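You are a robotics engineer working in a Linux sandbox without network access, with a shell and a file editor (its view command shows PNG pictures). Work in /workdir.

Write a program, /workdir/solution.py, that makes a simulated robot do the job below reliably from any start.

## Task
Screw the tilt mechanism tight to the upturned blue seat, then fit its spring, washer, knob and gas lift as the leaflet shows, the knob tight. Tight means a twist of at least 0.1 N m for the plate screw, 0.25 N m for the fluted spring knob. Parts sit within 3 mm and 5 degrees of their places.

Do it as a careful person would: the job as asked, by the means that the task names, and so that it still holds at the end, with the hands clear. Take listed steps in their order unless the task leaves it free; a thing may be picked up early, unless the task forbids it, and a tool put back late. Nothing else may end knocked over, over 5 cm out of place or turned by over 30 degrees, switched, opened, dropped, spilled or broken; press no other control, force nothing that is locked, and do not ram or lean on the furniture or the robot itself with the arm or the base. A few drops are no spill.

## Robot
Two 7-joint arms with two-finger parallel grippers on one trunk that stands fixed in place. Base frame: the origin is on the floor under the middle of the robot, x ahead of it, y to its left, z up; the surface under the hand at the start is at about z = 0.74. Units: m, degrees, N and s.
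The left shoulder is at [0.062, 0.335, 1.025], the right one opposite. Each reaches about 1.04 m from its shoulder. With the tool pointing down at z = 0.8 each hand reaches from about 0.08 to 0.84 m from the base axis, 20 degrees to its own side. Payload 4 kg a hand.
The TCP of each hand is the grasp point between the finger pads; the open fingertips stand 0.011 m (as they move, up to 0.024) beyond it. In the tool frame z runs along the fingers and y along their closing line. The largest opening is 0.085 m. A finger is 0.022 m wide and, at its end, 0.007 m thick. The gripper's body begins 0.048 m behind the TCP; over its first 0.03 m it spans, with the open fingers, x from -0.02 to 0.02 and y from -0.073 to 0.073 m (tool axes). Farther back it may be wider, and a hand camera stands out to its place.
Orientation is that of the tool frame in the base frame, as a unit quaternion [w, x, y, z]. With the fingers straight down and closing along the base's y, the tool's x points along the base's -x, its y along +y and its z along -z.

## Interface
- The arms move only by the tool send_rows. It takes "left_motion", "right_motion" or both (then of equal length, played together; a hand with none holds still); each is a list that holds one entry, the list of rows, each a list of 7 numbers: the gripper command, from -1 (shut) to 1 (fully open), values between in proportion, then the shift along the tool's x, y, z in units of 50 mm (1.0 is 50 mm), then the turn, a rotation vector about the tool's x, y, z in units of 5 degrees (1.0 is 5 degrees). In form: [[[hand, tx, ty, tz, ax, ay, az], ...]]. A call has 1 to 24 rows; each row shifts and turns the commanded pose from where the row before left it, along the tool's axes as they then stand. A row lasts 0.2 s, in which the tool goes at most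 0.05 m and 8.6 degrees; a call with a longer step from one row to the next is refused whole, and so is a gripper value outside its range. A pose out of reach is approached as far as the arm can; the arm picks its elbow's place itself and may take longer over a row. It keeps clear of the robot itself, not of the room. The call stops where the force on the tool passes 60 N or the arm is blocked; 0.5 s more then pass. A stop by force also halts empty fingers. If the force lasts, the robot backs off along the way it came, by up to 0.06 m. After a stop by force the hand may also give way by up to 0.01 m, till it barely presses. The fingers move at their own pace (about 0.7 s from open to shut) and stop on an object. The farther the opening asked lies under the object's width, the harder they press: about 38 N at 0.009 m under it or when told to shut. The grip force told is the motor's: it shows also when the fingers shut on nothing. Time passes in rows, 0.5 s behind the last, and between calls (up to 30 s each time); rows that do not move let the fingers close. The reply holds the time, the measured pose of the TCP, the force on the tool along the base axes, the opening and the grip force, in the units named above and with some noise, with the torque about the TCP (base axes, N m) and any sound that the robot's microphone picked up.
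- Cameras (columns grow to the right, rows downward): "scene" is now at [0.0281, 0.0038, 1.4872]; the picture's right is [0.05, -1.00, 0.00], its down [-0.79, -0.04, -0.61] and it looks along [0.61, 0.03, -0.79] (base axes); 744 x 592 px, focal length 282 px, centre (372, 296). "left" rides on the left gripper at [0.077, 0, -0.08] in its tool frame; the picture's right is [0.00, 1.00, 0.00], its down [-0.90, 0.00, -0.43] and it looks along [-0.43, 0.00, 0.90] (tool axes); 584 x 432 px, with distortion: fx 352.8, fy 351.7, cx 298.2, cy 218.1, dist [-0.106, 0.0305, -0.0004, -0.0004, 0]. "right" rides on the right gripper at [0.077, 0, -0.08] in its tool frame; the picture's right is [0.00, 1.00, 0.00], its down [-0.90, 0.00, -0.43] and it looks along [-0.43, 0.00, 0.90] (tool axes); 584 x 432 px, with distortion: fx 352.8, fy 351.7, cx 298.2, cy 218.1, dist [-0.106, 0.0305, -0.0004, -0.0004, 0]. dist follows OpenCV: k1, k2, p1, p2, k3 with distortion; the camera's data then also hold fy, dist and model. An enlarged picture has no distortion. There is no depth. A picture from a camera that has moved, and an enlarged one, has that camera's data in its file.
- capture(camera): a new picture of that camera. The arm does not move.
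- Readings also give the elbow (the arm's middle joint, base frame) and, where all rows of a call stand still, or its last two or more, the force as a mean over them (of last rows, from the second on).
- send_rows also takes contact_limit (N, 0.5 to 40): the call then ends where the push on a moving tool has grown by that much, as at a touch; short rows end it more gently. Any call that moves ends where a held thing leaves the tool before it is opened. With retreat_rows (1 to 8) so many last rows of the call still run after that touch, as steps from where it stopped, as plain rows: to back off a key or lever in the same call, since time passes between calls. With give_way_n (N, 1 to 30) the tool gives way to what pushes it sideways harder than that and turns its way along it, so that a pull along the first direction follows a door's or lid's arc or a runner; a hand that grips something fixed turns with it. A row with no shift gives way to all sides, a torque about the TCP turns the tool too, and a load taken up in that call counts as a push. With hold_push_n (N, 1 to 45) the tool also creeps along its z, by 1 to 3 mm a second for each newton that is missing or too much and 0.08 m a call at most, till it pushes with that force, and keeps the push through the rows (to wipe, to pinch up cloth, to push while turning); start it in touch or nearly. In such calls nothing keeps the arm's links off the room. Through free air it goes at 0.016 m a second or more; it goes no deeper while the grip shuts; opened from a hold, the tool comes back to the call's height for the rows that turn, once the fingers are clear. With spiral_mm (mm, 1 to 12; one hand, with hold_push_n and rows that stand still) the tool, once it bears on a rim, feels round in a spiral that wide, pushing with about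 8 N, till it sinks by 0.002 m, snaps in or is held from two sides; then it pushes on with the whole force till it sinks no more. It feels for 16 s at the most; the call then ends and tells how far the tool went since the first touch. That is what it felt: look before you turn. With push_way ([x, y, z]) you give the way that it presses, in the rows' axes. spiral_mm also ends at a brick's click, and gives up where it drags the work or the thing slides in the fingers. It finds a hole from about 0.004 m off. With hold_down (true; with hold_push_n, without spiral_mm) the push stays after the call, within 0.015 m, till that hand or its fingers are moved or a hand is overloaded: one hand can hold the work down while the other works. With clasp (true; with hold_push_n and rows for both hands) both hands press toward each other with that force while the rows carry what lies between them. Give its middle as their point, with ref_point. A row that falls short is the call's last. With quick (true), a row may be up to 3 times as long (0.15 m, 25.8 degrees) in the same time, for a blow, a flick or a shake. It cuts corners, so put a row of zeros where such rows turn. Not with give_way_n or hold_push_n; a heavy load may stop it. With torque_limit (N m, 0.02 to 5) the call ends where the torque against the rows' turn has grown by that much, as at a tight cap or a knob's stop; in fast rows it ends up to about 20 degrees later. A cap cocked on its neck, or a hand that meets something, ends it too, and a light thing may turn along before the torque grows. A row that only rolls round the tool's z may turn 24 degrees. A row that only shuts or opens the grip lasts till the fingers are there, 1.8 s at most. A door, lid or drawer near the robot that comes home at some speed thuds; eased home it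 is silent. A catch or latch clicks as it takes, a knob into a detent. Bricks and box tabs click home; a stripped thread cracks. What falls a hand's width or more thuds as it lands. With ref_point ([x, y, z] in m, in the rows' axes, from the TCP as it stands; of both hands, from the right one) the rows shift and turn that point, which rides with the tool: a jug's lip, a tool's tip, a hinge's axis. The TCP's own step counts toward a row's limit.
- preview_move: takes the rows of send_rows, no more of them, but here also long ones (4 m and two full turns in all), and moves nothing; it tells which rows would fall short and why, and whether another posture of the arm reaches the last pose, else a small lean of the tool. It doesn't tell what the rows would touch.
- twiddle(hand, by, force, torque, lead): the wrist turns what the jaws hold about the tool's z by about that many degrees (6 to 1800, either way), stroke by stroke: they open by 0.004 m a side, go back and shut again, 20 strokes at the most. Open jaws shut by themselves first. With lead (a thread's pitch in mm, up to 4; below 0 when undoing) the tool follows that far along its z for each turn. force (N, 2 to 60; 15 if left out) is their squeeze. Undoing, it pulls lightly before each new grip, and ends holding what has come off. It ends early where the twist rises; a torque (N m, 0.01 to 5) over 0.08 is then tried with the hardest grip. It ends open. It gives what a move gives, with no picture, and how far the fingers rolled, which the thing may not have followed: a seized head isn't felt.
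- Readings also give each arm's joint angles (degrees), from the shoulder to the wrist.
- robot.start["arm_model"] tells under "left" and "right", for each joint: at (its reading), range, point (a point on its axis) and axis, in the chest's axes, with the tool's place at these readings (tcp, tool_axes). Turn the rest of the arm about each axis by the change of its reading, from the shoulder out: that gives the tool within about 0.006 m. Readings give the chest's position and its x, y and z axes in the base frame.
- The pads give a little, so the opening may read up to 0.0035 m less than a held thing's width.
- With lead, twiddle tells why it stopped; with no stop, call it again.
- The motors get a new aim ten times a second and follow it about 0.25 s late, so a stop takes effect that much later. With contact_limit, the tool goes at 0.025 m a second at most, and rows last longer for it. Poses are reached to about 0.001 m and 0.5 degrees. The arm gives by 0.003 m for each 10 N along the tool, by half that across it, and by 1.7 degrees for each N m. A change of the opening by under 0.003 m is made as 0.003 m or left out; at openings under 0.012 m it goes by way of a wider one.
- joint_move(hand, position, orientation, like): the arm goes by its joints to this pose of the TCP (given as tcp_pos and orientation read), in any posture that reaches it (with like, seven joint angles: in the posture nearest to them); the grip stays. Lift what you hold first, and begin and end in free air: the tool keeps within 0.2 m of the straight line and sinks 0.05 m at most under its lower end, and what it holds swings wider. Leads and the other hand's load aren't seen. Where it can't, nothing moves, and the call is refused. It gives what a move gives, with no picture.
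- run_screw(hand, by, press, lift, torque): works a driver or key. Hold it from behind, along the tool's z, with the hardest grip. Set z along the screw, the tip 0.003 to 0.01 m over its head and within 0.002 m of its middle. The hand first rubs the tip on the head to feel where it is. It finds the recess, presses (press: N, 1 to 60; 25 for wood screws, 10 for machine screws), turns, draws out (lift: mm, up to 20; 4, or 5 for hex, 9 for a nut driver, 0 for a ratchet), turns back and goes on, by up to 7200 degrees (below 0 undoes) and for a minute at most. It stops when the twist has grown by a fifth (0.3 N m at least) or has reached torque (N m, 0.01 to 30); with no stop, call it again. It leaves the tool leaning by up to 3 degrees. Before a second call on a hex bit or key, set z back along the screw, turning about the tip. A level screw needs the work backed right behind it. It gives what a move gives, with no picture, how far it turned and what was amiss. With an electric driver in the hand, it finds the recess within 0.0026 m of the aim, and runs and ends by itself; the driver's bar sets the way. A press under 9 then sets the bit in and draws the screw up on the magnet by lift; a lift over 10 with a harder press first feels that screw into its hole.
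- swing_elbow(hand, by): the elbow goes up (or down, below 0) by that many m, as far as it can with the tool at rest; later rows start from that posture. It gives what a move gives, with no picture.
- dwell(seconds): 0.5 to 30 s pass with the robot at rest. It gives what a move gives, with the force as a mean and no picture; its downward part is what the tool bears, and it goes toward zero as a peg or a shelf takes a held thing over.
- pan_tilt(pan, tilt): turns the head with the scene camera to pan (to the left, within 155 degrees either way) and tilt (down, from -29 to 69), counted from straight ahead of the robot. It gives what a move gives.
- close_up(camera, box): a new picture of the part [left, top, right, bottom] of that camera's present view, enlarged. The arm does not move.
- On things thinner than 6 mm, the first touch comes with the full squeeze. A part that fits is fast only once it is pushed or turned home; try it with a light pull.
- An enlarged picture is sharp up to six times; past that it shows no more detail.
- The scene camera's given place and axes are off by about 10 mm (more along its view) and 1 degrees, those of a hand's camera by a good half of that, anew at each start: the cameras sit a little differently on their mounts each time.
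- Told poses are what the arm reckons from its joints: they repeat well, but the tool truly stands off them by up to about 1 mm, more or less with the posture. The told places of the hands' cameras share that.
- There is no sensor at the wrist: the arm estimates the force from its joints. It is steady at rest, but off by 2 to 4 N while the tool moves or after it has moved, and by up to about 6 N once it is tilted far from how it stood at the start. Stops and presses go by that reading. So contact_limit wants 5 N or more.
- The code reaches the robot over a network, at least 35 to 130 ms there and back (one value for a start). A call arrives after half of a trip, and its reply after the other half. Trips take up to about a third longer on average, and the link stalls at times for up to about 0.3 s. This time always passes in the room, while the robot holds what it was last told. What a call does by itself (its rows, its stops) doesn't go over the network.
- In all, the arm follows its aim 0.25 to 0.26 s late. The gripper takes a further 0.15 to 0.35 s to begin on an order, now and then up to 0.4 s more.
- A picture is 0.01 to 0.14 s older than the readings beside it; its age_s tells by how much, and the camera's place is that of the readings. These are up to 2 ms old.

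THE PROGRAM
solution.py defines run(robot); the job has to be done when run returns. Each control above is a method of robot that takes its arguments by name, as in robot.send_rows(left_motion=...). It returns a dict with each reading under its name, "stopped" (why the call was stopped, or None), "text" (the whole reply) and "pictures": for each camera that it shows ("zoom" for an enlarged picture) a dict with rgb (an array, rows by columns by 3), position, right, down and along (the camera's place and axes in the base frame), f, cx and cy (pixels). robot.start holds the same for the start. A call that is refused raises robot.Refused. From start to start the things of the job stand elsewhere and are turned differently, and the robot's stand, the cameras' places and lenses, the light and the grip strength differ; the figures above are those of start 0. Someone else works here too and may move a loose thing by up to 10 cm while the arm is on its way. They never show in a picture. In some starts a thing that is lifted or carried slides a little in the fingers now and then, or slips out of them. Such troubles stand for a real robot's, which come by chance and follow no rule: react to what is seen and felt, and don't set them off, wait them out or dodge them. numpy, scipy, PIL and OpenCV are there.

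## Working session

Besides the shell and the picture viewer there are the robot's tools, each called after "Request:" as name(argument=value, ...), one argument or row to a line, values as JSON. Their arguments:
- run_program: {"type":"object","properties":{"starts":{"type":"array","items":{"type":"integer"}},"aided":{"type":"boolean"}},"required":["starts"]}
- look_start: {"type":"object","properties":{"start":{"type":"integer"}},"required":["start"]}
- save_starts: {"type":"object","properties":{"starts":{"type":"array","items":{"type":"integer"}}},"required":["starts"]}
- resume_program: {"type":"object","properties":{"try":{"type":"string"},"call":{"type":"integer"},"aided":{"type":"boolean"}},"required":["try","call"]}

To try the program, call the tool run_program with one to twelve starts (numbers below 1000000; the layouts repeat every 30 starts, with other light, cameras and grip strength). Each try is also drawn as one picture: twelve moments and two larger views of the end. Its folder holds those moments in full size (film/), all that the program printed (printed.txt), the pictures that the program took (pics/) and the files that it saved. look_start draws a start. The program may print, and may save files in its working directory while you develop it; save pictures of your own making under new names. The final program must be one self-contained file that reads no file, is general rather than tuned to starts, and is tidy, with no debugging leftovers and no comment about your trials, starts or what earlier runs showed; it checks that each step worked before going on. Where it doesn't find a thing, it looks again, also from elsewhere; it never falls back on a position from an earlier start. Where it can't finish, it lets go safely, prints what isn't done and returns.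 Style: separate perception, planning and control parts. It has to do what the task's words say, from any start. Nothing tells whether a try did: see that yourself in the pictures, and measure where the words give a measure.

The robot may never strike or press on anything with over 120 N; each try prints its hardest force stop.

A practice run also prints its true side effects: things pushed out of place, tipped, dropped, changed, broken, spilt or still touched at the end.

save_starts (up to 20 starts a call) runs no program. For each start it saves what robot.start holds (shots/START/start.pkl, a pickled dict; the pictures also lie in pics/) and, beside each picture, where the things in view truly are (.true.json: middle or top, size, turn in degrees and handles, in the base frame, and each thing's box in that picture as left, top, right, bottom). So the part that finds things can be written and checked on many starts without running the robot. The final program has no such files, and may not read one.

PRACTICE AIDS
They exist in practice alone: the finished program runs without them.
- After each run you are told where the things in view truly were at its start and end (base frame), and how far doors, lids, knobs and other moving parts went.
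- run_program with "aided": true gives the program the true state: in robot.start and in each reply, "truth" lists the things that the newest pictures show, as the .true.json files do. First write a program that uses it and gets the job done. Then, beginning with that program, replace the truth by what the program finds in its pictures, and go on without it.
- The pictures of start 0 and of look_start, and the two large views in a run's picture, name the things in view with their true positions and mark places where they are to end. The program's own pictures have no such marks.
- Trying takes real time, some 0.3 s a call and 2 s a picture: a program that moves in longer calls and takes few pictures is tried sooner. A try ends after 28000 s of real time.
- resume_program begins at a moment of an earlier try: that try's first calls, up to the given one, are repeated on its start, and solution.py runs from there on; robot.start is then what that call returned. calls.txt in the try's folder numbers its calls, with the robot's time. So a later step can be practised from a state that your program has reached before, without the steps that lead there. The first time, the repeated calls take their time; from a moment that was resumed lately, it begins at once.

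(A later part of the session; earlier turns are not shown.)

```bash
cd /workdir && cat src/f_job.py
```

```text
# ======================================================================================
# The job
# ======================================================================================

BOARD_TOP, SEAT_TOP = TABLE + 0.009, TABLE + 0.055
# The scores by colour that call for a closer look at once, and for want of anything better.
LIKELY, POSSIBLE = {SCREW: 0.7, SPRING: 0.7, WASHER: 0.6, KNOB: 0.7}, 0.35
# For each kind, the least evidence of edges that convinces.
CONVINCING = {SCREW: 0.25, SPRING: 0.45, WASHER: 0.55, KNOB: 0.48}
# Heights in the mechanism's frame at which the feet of the parts come to rest on the stud.
ON_STUD = {SPRING: 0.028, WASHER: 0.0695, KNOB: 0.0835}
SCREW_LOOSE, SCREW_TIGHT, KNOB_TIGHT, LIFT_HOME = -0.012, -0.017, 0.076, 0.028
# A fit that breaks down on a bad picture is a mishap like any other.
MISHAPS = (Failure, ArithmeticError, LookupError, ValueError)


class Job:
    """The steps of the leaflet, each of which checks its own result."""

    def __init__(self, robot):
        self.link, self.world = Link(robot), World()
        self.workers = {side: Worker(Arm(self.link, side, robot.start["arm_model"][side]), self.world)
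                        for side in ("left", "right")}
        self.reaches = {side: worker.reach for side, worker in self.workers.items()}
        self.seat = self.mechanism = self.board = self.driver = self.lift = None
        self.tray = self.bare_seat = None
        self.screws, self.driven, self.tight, self.last_seen = {}, set(), set(), {}
        self.vain_searches = collections.Counter()

    def use(self, side):
        """That arm's worker, with the other arm out of the way."""
        for other, worker in self.workers.items():
            if other != side:
                worker.park()
        return self.workers[side]

    def nearest(self, point):
        def effort(worker):
            return norm(point - worker.arm.kinematics.shoulder) + 0.1 * worker.parked + worker.holding
        return self.use(min(self.workers.values(), key=effort).arm.side)

    def try_survey(self, point, *arguments, **options):
        """Views of a point by the nearer arm; none if it cannot look there."""
        worker = self.nearest(point)
        try:
            return worker.survey(point, *arguments, **options)
        except Failure:
            return []

    def insist(self, step, *arguments, times=5):
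        """Does a step, and does it again after each mishap."""
        for left in reversed(range(times)):
            try:
                return step(*arguments)
            except MISHAPS as failure:
                print(f"Mishap: {failure}.")
                if self.mechanism and self.mechanism.fitted:
                    self.mechanism.sure = False
                for worker in self.workers.values():
                    worker.recover()
                if not left:
                    raise

    # ---- Getting to know the table ----

    def get_ready(self):
        for worker in self.workers.values():
            calibrated = worker.arm.calibrate()
            worker.arm.jaws(WIDEST)
            worker.park()
            if not (calibrated or worker.arm.calibrate()):
                raise Failure(f"the {worker.arm.side} camera does not show the fingers")

    def look_round(self):
        view = self.link.overview(np.array(lattice((0.42, 0.95), (-0.6, 0.68), (TABLE, 1.0))))
        self.world.things.clear()

        def spot(kind, centre, half_y, yaws=(0,)):
            places = grid(centre, 0.24, half_y, 0.006)
            pose, score = likely_poses([view], kind, places, [turn(UP, yaw) for yaw in yaws])[0]
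            if score < 0.35:
                raise Failure(f"the {kind.name} is not to be seen")
            return self.world.add(kind, pose)

        self.seat = spot(SEAT, np.array([0.68, 0.05, SEAT_TOP]), 0.4)
        left, right = (level(self.seat.pose.p + side * 0.4 * Y, BOARD_TOP) for side in (1, -1))
        self.mechanism = spot(MECHANISM, left, 0.24, range(-30, 31, 10))
        self.lift = spot(GAS_LIFT, left, 0.24)
        self.board = spot(PARTS_BOARD, right, 0.24, (-8, 0, 8))
        self.driver = spot(DRIVER, right - 0.003 * UP, 0.24)

    def locate(self, side, thing, distance, yaw, outline=None, **options):
        """Finds one of the large things from above or in front, and again if it was far off."""
        kind, worker = thing.kind, self.use(side)
        for half, enough in ((0.07, 0.56), (0.07, 0.52), (0.13, 0.48), (0.07, 0.42)):
            views = worker.survey(thing.middle, distance, [(0.05, 0.02), (-0.05, 0.02)], [()],
                                  subject=thing, **options)
            pose, merit = find_level(views, kind, thing.pose, half, yaw, outline)
            if merit > 0.42:
                shift, thing.pose = norm(pose.p - thing.pose.p), pose
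                if shift < 0.05 and merit > enough:
                    thing.sure = True
                    return
            else:
                distance += 0.04
        raise Failure(f"the {kind.name} was not found")

    def locate_standing(self, side, thing):
        self.locate(side, thing, 0.28, 10 * (thing.kind is not GAS_LIFT),
                    above(thing.kind, HOLDERS[thing.kind] + 0.002), pitches=(40, 30, 20))
        if thing.pose.p[2] < SEAT_TOP:
            thing.home = thing.pose
            self.world.surround(thing)

    def map_table(self):
        rough = self.seat.pose.p
        self.locate("left", self.seat, 0.35, 10)
        for thing in self.world.things[1:]:
            thing.pose = thing.pose.shifted(self.seat.pose.p - rough)
        self.locate_standing("left", self.lift)
        self.locate("left", self.mechanism, 0.33, 20)
        self.locate_standing("right", self.driver)
        self.locate("right", self.board, 0.3, 15)
        self.world.surround(self.seat)
        self.world.surround(self.mechanism)
        self.tray = self.mechanism.pose

    # ---- The small parts ----

    def loose(self, kind):
        return [thing for thing in self.world.all(kind) if not thing.fitted]

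    def examine(self, kind, point, way=1):
        """Looks closely for a small thing near a point and notes it in the world."""
        offsets = way * (0.04 + kind.radius) * np.array([[1, -0.2], [0, 1], [-1, -0.2]])
        for share in (1.0, 0.6, 0.3):
            views = self.try_survey(point, 0.13 + 2.5 * kind.radius, share * offsets,
                                    [(point, kind.radius + 0.018)])
            if views:
                break
        else:
            return
        views = [view.without(self.world.screens(decoys=False)) for view in views]
        find = functools.partial(find_round, views, kind, ground=self.world.ground,
                                 holes=self.board.pose(RACK_HOLES) if kind is SCREW else ())
        pose, merit = find(point)
        if np.abs(pose(kind.middle) - point).max() > 0.006:
            pose, merit = max((pose, merit), find(pose(kind.middle)), key=lambda result: result[1])
        known = [norm(pose(kind.middle) - thing.middle) for thing in self.world.all(kind)]
        enough = CONVINCING[kind] * (0.85 if self.vain_searches[kind] else 1.0)
        if merit > enough and min(known, default=1.0) > 0.005:
            self.world.add(kind, pose).sure = True

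    def scan(self, stand, kinds):
        """What may be small things round a place: (score, kind, middle) for each."""
        stand = level(stand, min(self.world.ground(stand), SEAT_TOP))
        tiles = [(stand + offset, 0.056) for offset in lattice((-0.045, 0.045), (-0.06, 0.06), [0])]
        views = self.try_survey(stand + 0.02 * UP, 0.23, [(0, 0.015)], tiles)
        if not views:
            return []
        views = [view.without(self.world.screens()) for view in views]
        places = grid(stand, 0.09, 0.12, 0.003)
        places[..., 2] = self.world.ground(places)
        return [(score, kind, pose(kind.middle)) for kind in kinds for pose, score in likely_poses(
            views, kind, places - (kind is SCREW) * 0.007 * UP, [np.eye(3)], 3 * LOOSE_PARTS[kind])]

    def search(self, wanted, near, farthest):
        """Scans the table outward from a point till all that is wanted has been found."""
        stands = grid(near, 0.42, 1.1, 0.14).reshape(-1, 3)
        local = self.seat.pose.inverse()(stands)
        stands = stands[(np.abs(local[:, 0] + 0.04) < 0.2) & (np.abs(local[:, 1] + 0.05) < 0.6)]
        sightings, tried = [], {kind: [] for kind in wanted}

        def missing():
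            return [kind for kind, count in wanted.items() if len(self.loose(kind)) < count]

        def follow_up(thoroughly):
            for score, kind, point in sorted(sightings, key=lambda s: (-s[1].radius, -s[0])):
                others = joined(*(t.shape for t in self.world.things if t.kind in LOOSE_PARTS))
                if (score > (POSSIBLE if thoroughly else LIKELY[kind])
                        and kind in missing() and distance(others, point) > 0.004
                        and all(norm(point - other) > 0.008 for other in tried[kind])):
                    tried[kind].append(point)
                    self.examine(kind, point)

        for stand in sorted(stands[norm(stands - near) < farthest], key=lambda s: norm(s - near)):
            if missing():
                sightings += self.scan(stand, missing())
                follow_up(False)
        follow_up(True)

    def at_hand(self, kind):
        """The loose things of a kind, looked for anew where they may have moved."""
        for thing in self.loose(kind):
            if not thing.sure:
                self.world.things.remove(thing)
                self.last_seen[kind], before = thing.middle, self.loose(kind)
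                self.examine(kind, level(thing.middle, self.world.ground(thing.middle) + kind.width / 2),
                             (-1) ** len(thing.failed))
                if self.loose(kind) == before:
                    self.search({kind: len(before) + 1}, self.last_seen[kind], 0.22)
                for found in self.loose(kind)[len(before):]:
                    found.failed, found.moves = thing.failed, thing.moves
        if not self.loose(kind) and self.vain_searches[kind] < 2:
            self.search({kind: 1}, self.last_seen.get(kind, self.board.pose.p), 1.2)
        if not self.loose(kind):
            self.vain_searches[kind] += 1
            raise Failure(f"no {kind.name} was found")
        return self.loose(kind)

    def pick(self, plan):
        """Takes a small thing as planned, after a last look whether it is still there."""
        worker, thing = self.use(plan.side), plan.thing
        worker.spread(max(plan.grip.opening, 0.04))
        worker.travel(plan.take.shifted(0.035 * UP), [plan.take, *worker.onward(plan)])
        view = worker.arm.look(thing.middle, thing.kind.radius + 0.015)
        pose, merit = find_near([view], thing.kind.outline, thing.pose, [3, 3, 0.5], 0.8)
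        if None not in thing.failed and (merit < 0.2 or norm(pose.p - thing.pose.p) > 3.5 * MM):
            thing.sure = False
            thing.failed.append(None)
            raise Failure(f"the {thing.kind.name} is not where it was")
        worker.take(thing, plan.grip, plan.take)
        worker.arm.shift(0.02 * UP, pace=0.25)
        return worker

    def fetch(self, kind, goal, rise):
        """Has one of the arms hold a thing ready for the goal; returns its worker and its plan."""
        for _ in range(8):
            things = self.at_hand(kind) if kind in LOOSE_PARTS else [self.find_fallen(kind)]
            in_the_way = [thing for thing in things if norm(thing.middle - goal.p) < 0.035]
            plan, final = plan_fitting(self.reaches, self.world, in_the_way or things, goal, rise)
            if plan is None:
                for thing in things:
                    thing.sure = False
                    thing.failed.append(None)
                raise Failure(f"no way was found to take the {kind.name}")
            if plan.thing not in things:
                if not plan.thing.sure:
                    self.at_hand(plan.thing.kind)
                    continue
                for crowded in self.world.neighbours(plan.thing):
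                    crowded.sure = False
            worker = self.pick(plan)
            if final:
                return worker, plan
            worker.set_down(plan.leave)
            plan.thing.failed.clear()
            plan.thing.moves += 1
        raise Failure(f"the {kind.name} does not come to lie well")

    def fit_into(self, worker, tool, mouth, radius, find, depth, enough):
        """Brings the load's foot into, or over, something of the mechanism whose mouth is given."""
        tool = self.mechanism.pose.inverse() @ tool
        for hops in (worker.HOPS[:1], worker.HOPS[:7], worker.HOPS[:7], worker.HOPS):
            self.track()
            self.use(worker.arm.side)
            mechanism = self.mechanism.pose
            hover = (mechanism @ tool).shifted((mouth[2] + 0.014 - (tool @ worker.held).p[2]) * UP)
            views = worker.glimpse(mechanism(mouth), radius, hover, [mechanism @ tool])
            pose, merit = find(views, mechanism)
            if merit > 0.45:
                self.note_shift(pose.p - mechanism.p)
            elif len(hops) == 1:
                self.mechanism.sure = False
                continue
            target = (pose if merit > 0.35 else mechanism)(mouth)
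            worker.check_load()
            goal = worker.tool_for(target - enough * UP)
            if worker.slid or room(worker.obstacles, laden_cloud(worker.grip.width), goal) < 0:
                raise Failure(f"the {worker.load.kind.name} has turned in the fingers")
            worker.travel(worker.tool_for(target + 0.012 * UP), [goal])
            if worker.insert(target, worker.clear_depth(target, enough + 1.5 * MM, depth), enough, hops):
                return
            self.mechanism.sure &= len(hops) == 1
        raise Failure(f"the {worker.load.kind.name} does not go in")

    # ---- The mechanism ----

    def over_holes(self, thing):
        """Views from straight over the two near holes of the seat or the mechanism."""
        worker = self.use("right" if self.workers["left"].load is self.lift else "left")
        return [view.without(joined(*(grown(screw.shape, 4 * MM) for screw in self.screws.values())))
                for hole in thing.pose(HOLES[2:])
                for view in worker.survey(hole, 0.17, [(0, 0)], [(hole, 0.03)], (-25, -35, -15), thing)]

    def measure(self, thing, *outlines):
        """Measures the seat or the mechanism closely; returns the views."""
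        views = self.over_holes(thing)
        pose, merit = find_flat(views, thing.pose, *outlines)
        thing.sure = merit > 0.4
        if not thing.sure:
            raise Failure(f"the {thing.kind.name} is not where it was")
        thing.pose = pose
        return views

    def note_shift(self, offset):
        """Takes note that some part of the work was seen off its place."""
< truncated lines 300-340 >
...@ worker.held.inverse(), HOLES)
        mechanism.pose = Pose(level(mechanism.pose.p, goal.p[2]), turn(UP, mechanism.pose.yaw))

    def seat_under(self, views):
        """Finds the seat with the mechanism on it; tells whether that could be done."""
        pose = self.bare_seat and find_weave(*self.bare_seat, views, self.mechanism.pose)
        self.seat.pose, self.seat.sure = pose or self.seat.pose, bool(pose)
        return self.seat.sure

    def mount_mechanism(self):
        """Sets the mechanism on the seat, again and again till its holes lie over the seat's."""
        mechanism, seat, aim = self.mechanism, self.seat, Pose()
        if not mechanism.sure:
            mechanism.pose = Pose(level(mechanism.pose.p, max(BOARD_TOP, height_at(
                seat.shape, mechanism.pose.p))), turn(UP, mechanism.pose.yaw))
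            self.locate("left", mechanism, 0.33, 40)
        for tolerance in (0.8, 0.8, 0.9, 1.0, 1.0, 1.1, 1.2, 1.3, 1.3):
            on_seat = mechanism.pose.p[2] > SEAT_TOP - 0.01
            if not on_seat:
                if not seat.sure:
                    self.locate("left", seat, 0.35, 10)
                self.bare_seat = self.measure(seat, insert_edges), seat.pose
            views = self.measure(mechanism, plate_edges, all_hole_edges)
            if on_seat and not self.seat_under(views):
                far_off = norm(mechanism.pose(HOLES) - seat.pose(HOLES)).max() > 0.02
                self.carry_mechanism(seat.pose if self.screws or far_off else self.tray)
                continue
            miss = seat.pose.inverse() @ mechanism.pose
            worst = norm(miss(HOLES) - HOLES).max()
            if worst < tolerance * MM:
                mechanism.fitted = seat.fitted = True
                return
            if worst < 3 * MM:
                aim = aim @ Pose().toward(miss.inverse(), 0.5)
            self.carry_mechanism(seat.pose @ aim)
        raise Failure("the mechanism's holes do not meet the seat's")

    # ---- The tall things: the driver and the gas lift ----

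    def find_fallen(self, kind):
        """Looks from high up round the place where a tall thing was lost, and then closely."""
        thing, tried = self.world.all(kind)[0], []
        near = thing.lost_at if thing.pose is thing.home else thing.middle
        thing.pose = thing.home
        rotations = [lying(BODY, way).R for way in range(0, 180, 12)]
        for aside in (0, 0.25, -0.25, 0.5, -0.5):
            stand = np.array([self.seat.pose.p[0], np.clip(near[1] + aside, -0.55, 0.65), SEAT_TOP])
            views = [view.without(self.mechanism.shape)
                     for view in self.try_survey(stand, 0.38, [(0.05, 0.06), (-0.05, -0.04)], [()])]
            places = grid(stand, 0.22, 0.24, 0.008)
            places[..., 2] = self.world.ground(places) + kind.width / 2
            for rough, score in likely_poses(views, kind, places, rotations, 4, 6) if views else []:
                if score < POSSIBLE or any(norm(rough.p - other) < 0.02 for other in tried):
                    continue
                tried.append(rough.p)
                views = self.try_survey(rough.p, 0.3, [(0.07, 0.0), (0, 0.06), (-0.07, 0.0)], [()],
                                        subject=self.mechanism)
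                pose, merit = find_lying(views, kind, rough.p, bearing(rough.axis)) if views else (None, 0)
                if merit > 0.48:
                    thing.pose = pose
                    return thing
        raise Failure(f"the fallen {kind.name} was not found")

    def stand_up(self, side, thing):
        """Has a tall thing that has slid in the fingers, or out of them, stand in its holder again."""
        if thing.lost_at is not None and thing.kind in HOLDERS:
            try:
                self.locate_standing(side, thing)
            except Failure:
                thing.kind, thing.pose = FALLEN[thing.kind], thing.home
        if thing.kind not in HOLDERS:
            worker, plan = self.fetch(thing.kind, thing.home, 0.085)
            thing.kind = next(kind for kind in FALLEN if FALLEN[kind] is thing.kind)
            thing.home = Pose(thing.home.p, (plan.leave @ plan.grip.tool.inverse()).R)
        thing.lost_at = None
        for worker in self.workers.values():
            if worker.slid:
                self.use(worker.arm.side).put_back()

    def take_standing(self, side, thing, turns=(0,)):
        """Has an arm hold the driver or the gas lift, drawn out of its holder from the side."""
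        worker, grip = self.use(side), STANDING_GRIPS[thing.kind]
        worker.check_hold()
        if worker.holding:
            return worker
        self.locate_standing(side, thing)
        poses = [thing.pose @ Pose(R=turn(UP, a)) for a in turns]
        tool = plan_turn(worker.reach, self.world.obstacles(thing), grip, poses, 0.08)
        worker.spread(grip.opening)
        worker.travel(tool.shifted(-0.07 * unit(level(tool.axis, 0))), [tool, tool.shifted(0.1 * UP)])
        outline = above(thing.kind, 0.066)
        _, merit = find_near([worker.arm.look()], outline, thing.pose, [5, 5, 0.5], 1.5)
        if merit < 0.42:
            raise Failure(f"the {thing.kind.name} is not where it was")
        worker.take(thing, grip, tool)
        thing.home = Pose(thing.home.p, (tool @ grip.tool.inverse()).R)
        worker.arm.shift(0.08 * UP, pace=0.25, within=5 * MM)
        worker.check_load()
        if worker.slid:
            worker.lower(thing.pose.p[2] - 0.003)
            worker.release()
            thing.pose = tool @ grip.tool.inverse()
            raise Failure(f"the {thing.kind.name} has slid in the fingers")
        return worker

    # ---- The screws ----

    def over_screw(self, index, spread):
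        head = self.mechanism.pose(HOLES[index] + 0.008 * UP)
        return self.nearest(head).survey(head, 0.15, [(spread, 0), (-spread, 0)], [(head, 0.027)],
                                         subject=self.screws[index])

    def screw_height(self, views, index):
        """How high a screw's tip is over the seat (None if unseen) and how far its head is aside."""
        plate, merit = find_hole(views, self.mechanism.pose, HOLES[index], empty=False)
        if merit < 0.35:
            plate = self.mechanism.pose
            self.mechanism.sure &= len(self.screws) == len(HOLES)
        feet = [pose(HOLES[index] + SCREW_LOOSE * UP) for pose in (plate, self.mechanism.pose)]
        pose, merit = find_near(views, head_edges, Pose(feet[0]), [8, 8, 9], 0.9)
        askew = min(norm((pose.p - foot)[:2]) for foot in feet)
        if askew > 2.8 * MM or norm((pose.p - feet[1])[:2]) > 3.5 * MM:
            self.note_shift(plate.p - self.mechanism.pose.p)
        if merit < 0.5 or askew > 6 * MM:
            self.mechanism.sure = False
            return None, askew
        self.screws[index].pose = pose
        return pose.p[2] - plate.p[2], askew

    def screw_stands(self, index):
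        """Whether the screw stands on its thread; one that is not in its hole is a loose part again."""
        screw, unseen = self.screws[index], 0
        for spread in (0.035, 0.025, 0.045, 0.035):
            self.track()
            height, askew = self.screw_height(self.over_screw(index, spread), index)
            screw.fitted = height is not None and height < SCREW_LOOSE + 0.006
            unseen += not screw.fitted
            if unseen == 2:
                break
            if screw.fitted and self.mechanism.sure:
                sunk = index not in self.driven and height < SCREW_LOOSE - 0.003
                if askew < 2.8 * MM and not sunk:
                    break
                foot = self.mechanism.pose(HOLES[index] + (SCREW_TIGHT if sunk else height) * UP)
                self.nearest(foot).reseat(screw, foot, sunk * (SCREW_LOOSE - SCREW_TIGHT + MM))
        if not screw.fitted:
            self.screws.pop(index).sure = False
        return screw.fitted

    def place_screw(self, index):
        if not self.mechanism.fitted:
            self.mount_mechanism()
        self.track()
        if index not in self.screws:
            hole = HOLES[index]
            worker, plan = self.fetch(SCREW, Pose(self.mechanism.pose(hole - 0.006 * UP)), 0.024)
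            bore = level(self.mechanism.pose.inverse()(self.seat.pose(hole)), PLATE_THICKNESS)
            self.fit_into(worker, plan.leave, bore, 0.005, functools.partial(find_hole, hole=hole),
                          0.014, 0.0055)
            worker.release()
            self.screws[index], plan.thing.fitted = plan.thing, True
            plan.thing.pose = Pose(self.mechanism.pose(hole + SCREW_LOOSE * UP))
        if not self.screw_stands(index):
            raise Failure("the screw does not stand in its hole")

    def drive_screw(self, index):
        screw, clicked = self.screws[index], False
        for attempt, hop in enumerate([0 * UP] * 3 + Worker.HOPS[1:7]):
            self.stand_up("right", self.driver)
            if attempt in (2, 5) and not clicked:
                self.return_driver()
            self.track()
            worker = self.take_standing("right", self.driver)
            head = screw.pose(SCREW.length * UP)
            tool = worker.side_for(head, head, 0.008)
            hover = tool.shifted(0.016 * UP)
            height, _ = self.screw_height(worker.glimpse(head, 0.008, hover, [tool]), index)
            if height is None:
                if not self.screw_stands(index):
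                    return
                height = screw.pose.p[2] - self.mechanism.pose.p[2]
                self.use("right").travel(hover, [tool])
            if clicked and height < SCREW_TIGHT + 2.2 * MM:
                return self.tight.add(index)
            worker.check_load()
            if worker.slid:
                continue
            self.driven.add(index)
            clicked = worker.drive(screw.pose(SCREW.length * UP) + 0.7 * hop)
        raise Failure("the driver does not tighten the screw")

    def return_driver(self):
        self.stand_up("right", self.driver)
        if self.workers["right"].holding:
            self.use("right").put_back()

    def fasten_mechanism(self):
        for _ in range(3):
            for index in (3, 0, 1, 2):
                if index not in self.screws:
                    self.insist(self.place_screw, index, times=8)
            for index in (0, 3, 1, 2):
                if index not in self.tight:
                    self.insist(self.drive_screw, index)
            if len(self.tight) == len(HOLES):
                return self.stow_driver()
            self.insist(self.return_driver)
        raise Failure("the screws do not stay in their holes")

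    def stow_driver(self):
        """Puts the driver away; the work goes on even if a fallen one cannot be taken up."""
        try:
            self.insist(self.return_driver, times=4)
        except MISHAPS:
            if self.workers["right"].holding:
                raise
            print("Not done: putting the driver back.")

    # ---- Spring, washer, knob and gas lift ----

    def proud(self, thing, foot):
        """By how much a part on the mechanism is seen to stand higher than it should."""
        kind, goal = thing.kind, Pose(self.mechanism.pose(foot))
        middle = goal(kind.middle)
        views = self.nearest(middle).survey(middle, 0.15 + 1.5 * kind.radius, [(0.05, 0), (-0.05, 0)],
                                            [(middle, kind.radius + 0.02)], (15, 30, 0, 40, -15), thing)
        pose, merit = find_near(views, kind.outline, goal, [7, 7, 12], 1.2)
        thing.sure = merit > 0.35
        thing.pose = pose if thing.sure else goal
        return pose.p[2] - goal.p[2] if thing.sure else np.inf

    def put_on_stud(self, kind):
        self.track()
        foot = level(STUD_TOP, ON_STUD[kind])
        depth = STUD_TOP[2] - foot[2]
        worker, plan = self.fetch(kind, Pose(self.mechanism.pose(foot)), depth + 0.014)
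        self.fit_into(worker, plan.leave, STUD_TOP, 0.004, find_stud, depth + 0.004, depth - 0.005)
        worker.release()
        if self.proud(plan.thing, foot) > 0.004:
            raise Failure(f"the {kind.name} has not gone down the stud")
        plan.thing.fitted = True

    def tighten_knob(self):
        self.track()
        knob = self.world.all(KNOB)[0]
        for _ in range(4):
            side, grip, stroke = plan_stroke(self.reaches, self.world.obstacles(knob), knob.pose.p)
            travel = knob.pose.p[2] - self.mechanism.pose.p[2] - KNOB_TIGHT
            firm = self.use(side).wind(grip, stroke, max(travel, 0))
            if self.proud(knob, level(STUD_TOP, KNOB_TIGHT)) < 2.5 * MM and firm:
                return
        raise Failure("the knob does not come tight")

    def fit_lift(self):
        self.stand_up("left", self.lift)
        self.track()
        worker = self.take_standing("left", self.lift, range(-45, 46, 15))
        foot = level(SOCKET_TOP, LIFT_HOME)
        tool = worker.side_for(self.mechanism.pose(foot), self.mechanism.pose(SOCKET_TOP), 0.016)
        self.fit_into(worker, tool, SOCKET_TOP, 0.016, find_socket, 0.033, 0.022)
        worker.arm.press(25, 2)
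        worker.release()
        if self.proud(self.lift, foot) > 0.006:
            if not self.lift.sure:
                self.lift.lost_at = self.lift.middle
            raise Failure("the gas lift has not gone home")
        self.lift.fitted = True

    def steps(self):
        insist = self.insist
        return [
            ("finding the parts", lambda: [insist(step, times=3) for step in (
                self.get_ready, self.look_round, self.map_table)]),
            ("putting the mechanism on the seat", lambda: insist(self.mount_mechanism)),
            ("finding the small parts", lambda: insist(self.search, LOOSE_PARTS, self.board.pose.p, 0.3)),
            ("screwing the mechanism tight", self.fasten_mechanism),
            ("fitting the spring", lambda: insist(self.put_on_stud, SPRING)),
            ("fitting the washer", lambda: insist(self.put_on_stud, WASHER)),
            ("fitting the knob", lambda: insist(self.put_on_stud, KNOB)),
            ("tightening the knob", lambda: insist(self.tighten_knob, times=3)),
            ("fitting the gas lift", lambda: insist(self.fit_lift))]

    def stand_clear(self):
        for worker in self.workers.values():
            actions = [worker.recover, worker.let_go, worker.park]
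            if worker.tall_load:
                actions.insert(1, worker.put_back)
            for action in actions:
                try:
                    action()
                except MISHAPS as failure:
                    print(f"While drawing back: {failure}.")


def run(robot):
    job = Job(robot)
    steps = job.steps()
    try:
        while steps:
            steps[0][1]()
            print(f"Done: {steps.pop(0)[0]}.")
    except MISHAPS as failure:
        print(f"Gave up: {failure}. Not done: {'; '.join(name for name, _ in steps)}.")
    finally:
        job.stand_clear()
```

```bash
cd /workdir && cat src/e_worker.py
```

```text
class Worker:
    """An arm that knows the world: it travels, looks at things, takes them and puts them down."""

    HOPS = [radius * MM * heading(a) for radius, step in ((0, 360), (1.7, 60), (3.2, 30))
            for a in range(0, 360, step)]

    def __init__(self, arm, world):
        self.arm, self.world = arm, world
        self.reach = Reach(arm.kinematics)
        self.load = self.grip = self.held = self.source = None
        self.parked, self.best_sight = False, 0.0

    @property
    def obstacles(self):
        return self.world.obstacles(self.load)

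    @property
    def cloud(self):
        return laden_cloud(self.arm.opening, self.load and self.load.kind, self.held)

    @property
    def tall_load(self):
        return self.holding and self.load.kind in HOLDERS

    @property
    def holding(self):
        return (self.load is not None
                and abs(self.arm.opening - self.grip.width) < 4.2 * MM + 0.08 * self.grip.width)

    @property
    def slid(self):
        """Whether a tall load has to be taken anew, as it does not sit as it should."""
        return self.tall_load and (self.grip is not STANDING_GRIPS[self.load.kind]
                                   or norm((self.grip.tool @ self.held).p) > 0.015)

    def check_hold(self):
        if self.load and not self.holding:
            raise Failure(f"the {self.load.kind.name} has left the fingers")

    # ---- Travelling ----

    def travel(self, goal, then=()):
        """Goes round all obstacles to the goal, in a posture that suits the poses to follow."""
        self.check_hold()
        self.parked = False
        if self._go(goal, then):
            return
        for height, poses in itertools.product((1.19, 1.11)[not self.tall_load:], (then, then[:1], ())):
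            high = self.reach.transit(goal, height)
            for route in routes(self.obstacles, self.cloud, high, goal):
                postures = self.reach.postures_for([high, *route, *poses], self.arm.posture)
                if postures:
                    self._rise(height)
                    if self._swing(high, postures) and self._go(goal, (), strict=False):
                        return
        raise Failure(f"the {self.arm.side} arm finds no way")

    def _go(self, goal, then, strict=True):
        arm, pace = self.arm, 0.6 if self.load else 0.85
        for route in routes(self.obstacles, self.cloud, arm.pose, goal):
            easy = not strict or self.reach.follows(arm.posture, [arm.pose, *route, *then])
            if easy and arm.can_follow(route) and (not then or arm.can_follow([*route, *then])):
                for leg in (route[:1], route[1:-1], route[-1:]):
                    if any(np.array(arm.pose.gap(leg[-1])) > (MM, 0.5)):
                        arm.move(*leg, pace=pace)
                return True
        return False

    def _rise(self, height):
        pose = self.arm.pose
        goals = [self.reach.transit(pose, height), Pose(level(pose.p, height), pose.R)]
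        if not self.tall_load:
            goals.append(self.reach.transit(straightened(pose), height))
        if pose.p[2] > height - 0.02 or any(self._go(goal, (), strict=False) for goal in goals):
            return
        for _ in range(3):
            pose = self.arm.pose
            self.arm.send(self.arm.rows([Pose(level(pose.p, height), pose.R)], 0.5), contact_limit=20)
        if self.arm.pose.p[2] < 1.03:
            raise Failure(f"the {self.arm.side} arm cannot rise")

    def _swing(self, pose, postures):
        """Takes up one of the postures, in small steps if need be; tells whether it did."""
        if any(self.arm.swing_to(pose, posture) for posture in postures):
            return True
        for posture in postures:
            halts = self.reach.halts(self.arm.posture[0], posture)
            if (self._clear([self.arm.pose, *(halt for halt, _ in halts)], 0.028)
                    and all(self.arm.swing_to(*halt) for halt in halts)):
                return True
        return False

    def _clear(self, poses, gap):
        obstacles, cloud = self.obstacles, self.cloud
        return all(room(obstacles, cloud, pose) > gap for pose in between(poses, 0.01, 8))

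    def onward(self, plan):
        """The poses on the way from taking a thing to leaving it, if one posture serves for all."""
        cloud = laden_cloud(plan.grip.width, plan.thing.kind, plan.grip.tool.inverse())
        start, goal = plan.take.shifted(0.02 * UP), plan.leave.shifted(plan.rise * UP)
        for route in routes(self.world.obstacles(plan.thing), cloud, start, goal):
            if self.reach.postures_for([self.reach.transit(start), plan.take, *route, plan.leave]):
                return [*route, plan.leave]
        return []

    def spread(self, opening):
        """Sets the empty jaws, rising first where they lack the room for it."""
        pose, before = self.arm.pose, self.arm.opening
        if abs(opening - before) < 3 * MM:
            return
        clouds = [laden_cloud(width) for width in np.linspace(before, opening, 5)[1:]]
        for rise in np.arange(0, 0.3, 0.02) if opening > before else [0]:
            if all(room(self.obstacles, cloud, pose.shifted(rise * UP)) > 0.012 for cloud in clouds):
                break
        if rise:
            self.travel(pose.shifted(rise * UP))
        self.arm.jaws(opening)

    def park(self):
        """Goes out of the other arm's way; a tall load stays upright."""
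        if not self.parked:
            side = np.sign(self.arm.kinematics.shoulder[1])
            self.travel(Pose([0.64, 0.52 * side, 1.16], tool_axes(-10 * side, 45)) if self.tall_load
                        else Pose([0.40, 0.47 * side, 1.14], tool_axes(180, -10)))
            self.parked = True

    # ---- Looking ----

    def survey(self, point, distance, offsets, shots, pitches=(-25, -10, -40, 5), subject=None):
        """Views from a few stands round a point; shots lists the (point, half) to take at each."""
        if not self.load:
            self.spread(WIDEST)
        screens, size = self.world.obstacles(self.load, subject), 0.025 if subject else 0.01
        poses = self.reach.stands(self.obstacles, screens, self.cloud, self.arm.mount, point, size,
                                  distance, offsets, pitches)
        self.travel(poses[0], poses[1:])
        return self._shoot(poses, shots)

    def _shoot(self, poses, shots):
        views = []
        for pose in poses:
            if not self._clear([self.arm.pose, pose], 3 * MM):
                self.travel(pose)
            elif self.arm.pose.gap(pose)[0] > 2 * MM:
                self.arm.move(pose, pace=0.6)
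            views += [self.arm.look(*shot) for shot in shots]
        return views

    def _glimpses(self, point, radius, tool):
        carried = joined(*finger_shapes(self.arm.opening), self._burden)
        points = point + np.array(circle(radius, 1.5 * MM, 6))
        return self.reach.glimpses(self.obstacles, self.cloud, self.arm.mount, carried, points, tool)

    @property
    def _burden(self):
        return moved(grown(self.load.kind.shape, MM), self.held)

    def glimpse(self, point, radius, tool, then=()):
        """Two views of a place from near a tool pose, with the fingers and their load left out."""
        poses = self._glimpses(point, radius, tool)
        self.travel([*poses, tool][0], [*poses[1:], tool, *then])
        views = self._shoot(poses, [(point, radius + 0.022)])
        return [view.without(moved(self._burden, pose)) for view, pose in zip(views, poses)]

    def side_for(self, foot, mouth, radius):
        """The tool pose that has the load's foot at a place, from a side that shows the mouth."""
        rise = (mouth[2] + 0.016 - foot[2]) * UP

        def direct(tool):
            return any(self.reach.follows(self.arm.posture, [self.arm.pose, *route, tool])
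                       for route in routes(self.obstacles, self.cloud, self.arm.pose, tool.shifted(rise)))

        return plan_turn(self.reach, self.obstacles, self.grip, turned_round(Pose(foot)), rise[2] + 0.012,
                         [lambda tool: self._glimpses(mouth, radius, tool.shifted(rise)), direct])

    def check_load(self):
        """Looks how the load now sits in the fingers; a dim sight of the driver's bit changes nothing."""
        self.check_hold()
        kind, tool = self.load.kind, self.arm.pose
        pose, pinch = tool @ self.held, tool(self.grip.pinch)
        middle = level([0, 0], min(self.grip.pivot[2], kind.length) / 2)
        view = self.arm.look(pose(middle), middle[2] + kind.width / 2 + 0.008 + 0.04 * self.tall_load)
        guess = pose, pose.inverse()(pinch) if self.tall_load else self.grip.pivot
        pose, merit = find_sunk(view, kind, pose) if kind is GAS_LIFT else find_held(view, kind, *guess)
        if self.tall_load:
            other, other_merit = find_slid(view, kind, *guess)
            if other_merit > merit + 0.1:
                pose, merit = other, other_merit
        if kind is DRIVER and view.shows(pose(-0.003 * UP)):
            exact, seen = find_bit([view, self.arm.look(pose.p, 0.025)], pose, pose.inverse()(pinch))
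            self.best_sight = max(self.best_sight, seen)
            if seen < 0.8 * self.best_sight and norm(pose.p - guess[0].p) < 0.008:
                return
            pose = exact if seen > 0.35 else pose
        if merit > 0.2:
            self.held = tool.inverse() @ pose

    # ---- Taking and leaving ----

    def take(self, thing, grip, tool):
        """Closes in from where the hand stands, and grips."""
        arm = self.arm
        thing.sure = False
        thing.failed.append(grip)
        self.grip = grip
        arm.jaws(grip.opening)
        way = tool.p - arm.pose.p
        if norm(way) > 0.03:
            arm.move(tool.shifted(-0.025 * unit(way)), pace=0.4)
        arm.move(tool.shifted(-0.012 * unit(way)), pace=0.3, within=0.5 * MM)
        if arm.feel(tool.p - arm.pose.p, 9, 0.02) and arm.pose.gap(tool)[0] > 3 * MM:
            raise Failure(f"something is in the way of the fingers at the {thing.kind.name}")
        arm.jaws(max(grip.width - 0.014, 0))
        self.load, self.source, self.best_sight = thing, arm.pose, 0.0
        self.held = Pose(arm.pose.inverse()(tool.p) * [1, 0, 1]) @ grip.tool.inverse()
        if not self.holding:
            raise Failure(f"the {thing.kind.name} was missed")

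    def tool_for(self, foot):
        """The tool pose near the present one that has the load upright with its foot there."""
        return Pose(foot, (self.arm.pose @ self.held).levelled().R) @ self.held.inverse()

    @property
    def foot(self):
        return (self.arm.pose @ self.held).p

    def lower(self, z, speed=0.012):
        """Lowers the load's foot to a height, or till it rests; returns the height reached."""
        for limit, share in ((5.0, 1.0), (6.0, 0.5)):
            way = (z - self.foot[2]) * UP
            if way[2] > -MM or not self.arm.feel(way, limit, share * speed):
                break
        self.check_hold()
        return self.foot[2]

    def insert(self, mouth, depth, enough, hops, speed=0.008):
        """Taps for a way in round the mouth; tells whether the foot went in far enough.

        A tall load is also tried at the angles by which it may have swung between the jaws.
        """
        clear, tapped = mouth[2] + 2.5 * MM, mouth[2] - min(depth, 0.008)
        attempts = [(hop, self.held) for hop in hops]
        if self.tall_load and len(hops) > 1:
            attempts[1:1] = [(hops[0], self.held.turned(turn(Y, sign * degrees), self.grip.pinch))
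                             for degrees in (2, 4, 6, 8) for sign in (1, -1)]
        for hop, held in attempts:
            self.held = held
            if self.foot[2] < clear - MM:
                self.arm.shift((clear - self.foot[2]) * UP, pace=0.2)
            self.arm.move(self.tool_for(level(mouth + hop, clear)), pace=0.25, within=0.6 * MM)
            self.arm.feel((tapped - self.foot[2]) * UP, 5.0, 0.004)
            if self.foot[2] > mouth[2] + 1.2 * MM:
                self.arm.feel((tapped - self.foot[2]) * UP, 5.0, 0.004)
            if self.foot[2] < mouth[2] - 0.005 and self.lower(mouth[2] - depth, speed) < mouth[2] - enough:
                return True
            clear = np.clip(self.foot[2] + 2.0 * MM, clear, mouth[2] + 0.006)
        self.arm.shift((mouth[2] + 0.012 - self.foot[2]) * UP, pace=0.2)
        return False

    def clear_depth(self, mouth, least, most):
        """How deep under the mouth the load's foot may go before the hand meets anything."""
        cloud, tool = laden_cloud(self.grip.opening), self.tool_for(mouth)
        depths = np.arange(least, most + 0.25 * MM, 0.5 * MM)
        blocked = [room(self.obstacles, cloud, tool.shifted(-z * UP)) < 1.6 * MM for z in depths[1:]]
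        return depths[(blocked + [True]).index(True)]

    def reseat(self, screw, foot, rise):
        """Centres a screw's head over its foot between the jaws, and draws it up by a rise, if any."""
        grip = Grip([0, 0, 23.9 if rise else 21.6], tool_axes(0, 0), 3.0, 11, play=17)
        poses = [Pose(foot, turn(UP, bearing(screw.pose.p - foot) + a))
                 for a in (90, -90, 65, -65, 115, -115, 0, 180)]
        tool = plan_turn(self.reach, self.world.obstacles(screw), grip, poses, 0.035)
        self.spread(grip.opening)
        self.travel(tool.shifted(0.03 * UP), [tool])
        self.grip = grip
        self.arm.move(tool.shifted(0.008 * UP), pace=0.3, within=0.5 * MM)
        self.arm.feel(tool.p - self.arm.pose.p, 7, 0.005)
        self.arm.jaws(0 if rise else grip.width + 2.5 * MM)
        if rise:
            self.arm.feel(rise * UP, 7, 0.004)
        self.release()

    def drive(self, head):
        """Presses the driver's bit into a screw's head; tells whether the clutch has clicked."""
        arm = self.arm
        self.travel(self.tool_for(head + 0.012 * UP))
        arm.move(self.tool_for(head + 0.003 * UP), pace=0.25, within=0.5 * MM)
        arm.feel(-0.007 * UP, 5, 0.006)
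        heights, clicked = [self.foot[2]], False
        while not clicked and (len(heights) < 4 or heights[-4] - heights[-1] > 0.6 * MM):
            clicked = "click" in arm.press(15, 2)["text"]
            heights.append(self.foot[2])
        eased = arm.pose.turned(turn(UP, 4), self.foot).shifted(0.006 * UP)
        clicked |= "click" in arm.send(arm.rows([eased], 0.2))["text"]
        arm.shift(0.02 * UP, pace=0.2, within=0.012)
        return clicked

    def wind(self, grip, stroke, travel):
        """Turns the knob stroke by stroke, following it down; tells whether it came to a firm stop."""
        arm, turned, stops = self.arm, 0.0, 0
        self.spread(grip.opening)
        self.travel(stroke[0].shifted(0.04 * UP), stroke)
        self.grip = grip
        while stops < 2 and turned < (travel / KNOB_PITCH + 2) * 360:
            poses = [tool.shifted(-min(turned / 360 * KNOB_PITCH, travel) * UP) for tool in stroke]
            arm.move(poses[0], pace=0.4, within=MM)
            if abs(arm.jaws(grip.width - 0.009) - grip.width) > 0.006:
                break
            stopped = arm.send(arm.rows(poses[1:], 0.15 if stops else 0.7), torque_limit=0.5)["stopped"]
            gained = max(-twist(poses[0], arm.pose), 0) if stopped else 30 * (len(poses) - 1)
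            turned += gained
            stops = (stops + 1 if gained < 25 else 1) if stopped else 0
            arm.jaws(grip.opening)
            arm.move(*poses[int(gained // 30)::-1], pace=1.0)
        self.release()
        return stops == 2

    def release(self):
        """Opens the jaws and draws the hand off."""
        load, tall = self.load, self.grip in STANDING_GRIPS.values()
        if load:
            load.pose, tall = self.arm.pose @ self.held, load.kind in HOLDERS
            if tall and not self.holding:
                load.lost_at, load.pose = load.middle, load.home
        self.load = None
        self.arm.jaws(self.grip.opening)
        away = -0.07 * unit(level(self.arm.pose.axis, 0)) + 0.02 * UP if tall else 0.035 * UP
        self.arm.shift(away, pace=0.35, within=5 * MM)

    def set_down(self, tool, marks=None):
        """Carries the load to a tool pose, lowers it till it rests, and lets go.

        With marks, points of the load, it is lifted and lowered till they are in their places.
        """
        goal = tool @ self.held
        self.travel(tool.shifted(0.012 * UP), [tool])
        for rise in [0.012] if marks is None else [0.004] * 8:
            self.arm.move(tool.shifted(rise * UP), pace=0.3, within=0.4 * MM)
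            self.lower(goal.p[2] - 0.003, 1.5 * rise)
            if marks is not None:
                misses = ((self.arm.pose @ self.held)(marks) - goal(marks)) * [1, 1, 0]
                if norm(misses).max() < 0.5 * MM:
                    break
                tool = tool.shifted(-0.5 * misses.mean(0))
        self.release()

    def slide(self, goal, pivot):
        """Slides the load to the goal while it turns about one of its points, and lets go."""
        start = self.arm.pose @ self.held @ Pose(pivot)
        end = Pose(level(goal(pivot), start.p[2]), goal.R)
        tool = start.inverse() @ self.arm.pose
        self.arm.move(*(pose @ tool for pose in list(between([start, end], 0.01, 3))[1:]),
                      pace=0.15, within=0.5 * MM, contact_limit=20)
        self.release()

    def put_back(self):
        """Stands the driver or the gas lift in its holder."""
        thing, depth = self.load, HOLDERS[self.load.kind]
        tool = thing.home @ self.held.inverse()
        self.travel(tool.shifted((depth + 0.021) * UP), [tool])
        self.check_load()
        if not self.insert(thing.home.p + depth * UP, depth + 0.003, depth - 0.009, self.HOPS):
            raise Failure(f"the {thing.kind.name} does not go back into its holder")
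        self.release()
        thing.pose = thing.home

    def let_go(self):
        """Lowers whatever is held till it rests, and draws the hand off."""
        if self.holding:
            tool = self.arm.pose
            if self.foot[2] > 0.95:
                over_source = Pose(level(self.source.p, tool.p[2]), tool.R)
                self.arm.send(self.arm.rows([over_source], 0.5), contact_limit=15)
            self.lower(TABLE, 0.025)
        if self.load or self.grip and room(self.world.obstacles(), self.cloud, self.arm.pose) < 0.01:
            self.release()

    def recover(self):
        """After a mishap: a tall thing stays in the hand, any other goes back where it lay."""
        try:
            if self.holding:
                self.arm.shift(0.02 * UP, pace=0.3, within=5 * MM)
            if self.holding and not self.tall_load:
                self.set_down(self.source)
        except Failure as failure:
            print(f"While drawing back: {failure}.")
        if not self.tall_load:
            self.let_go()
```

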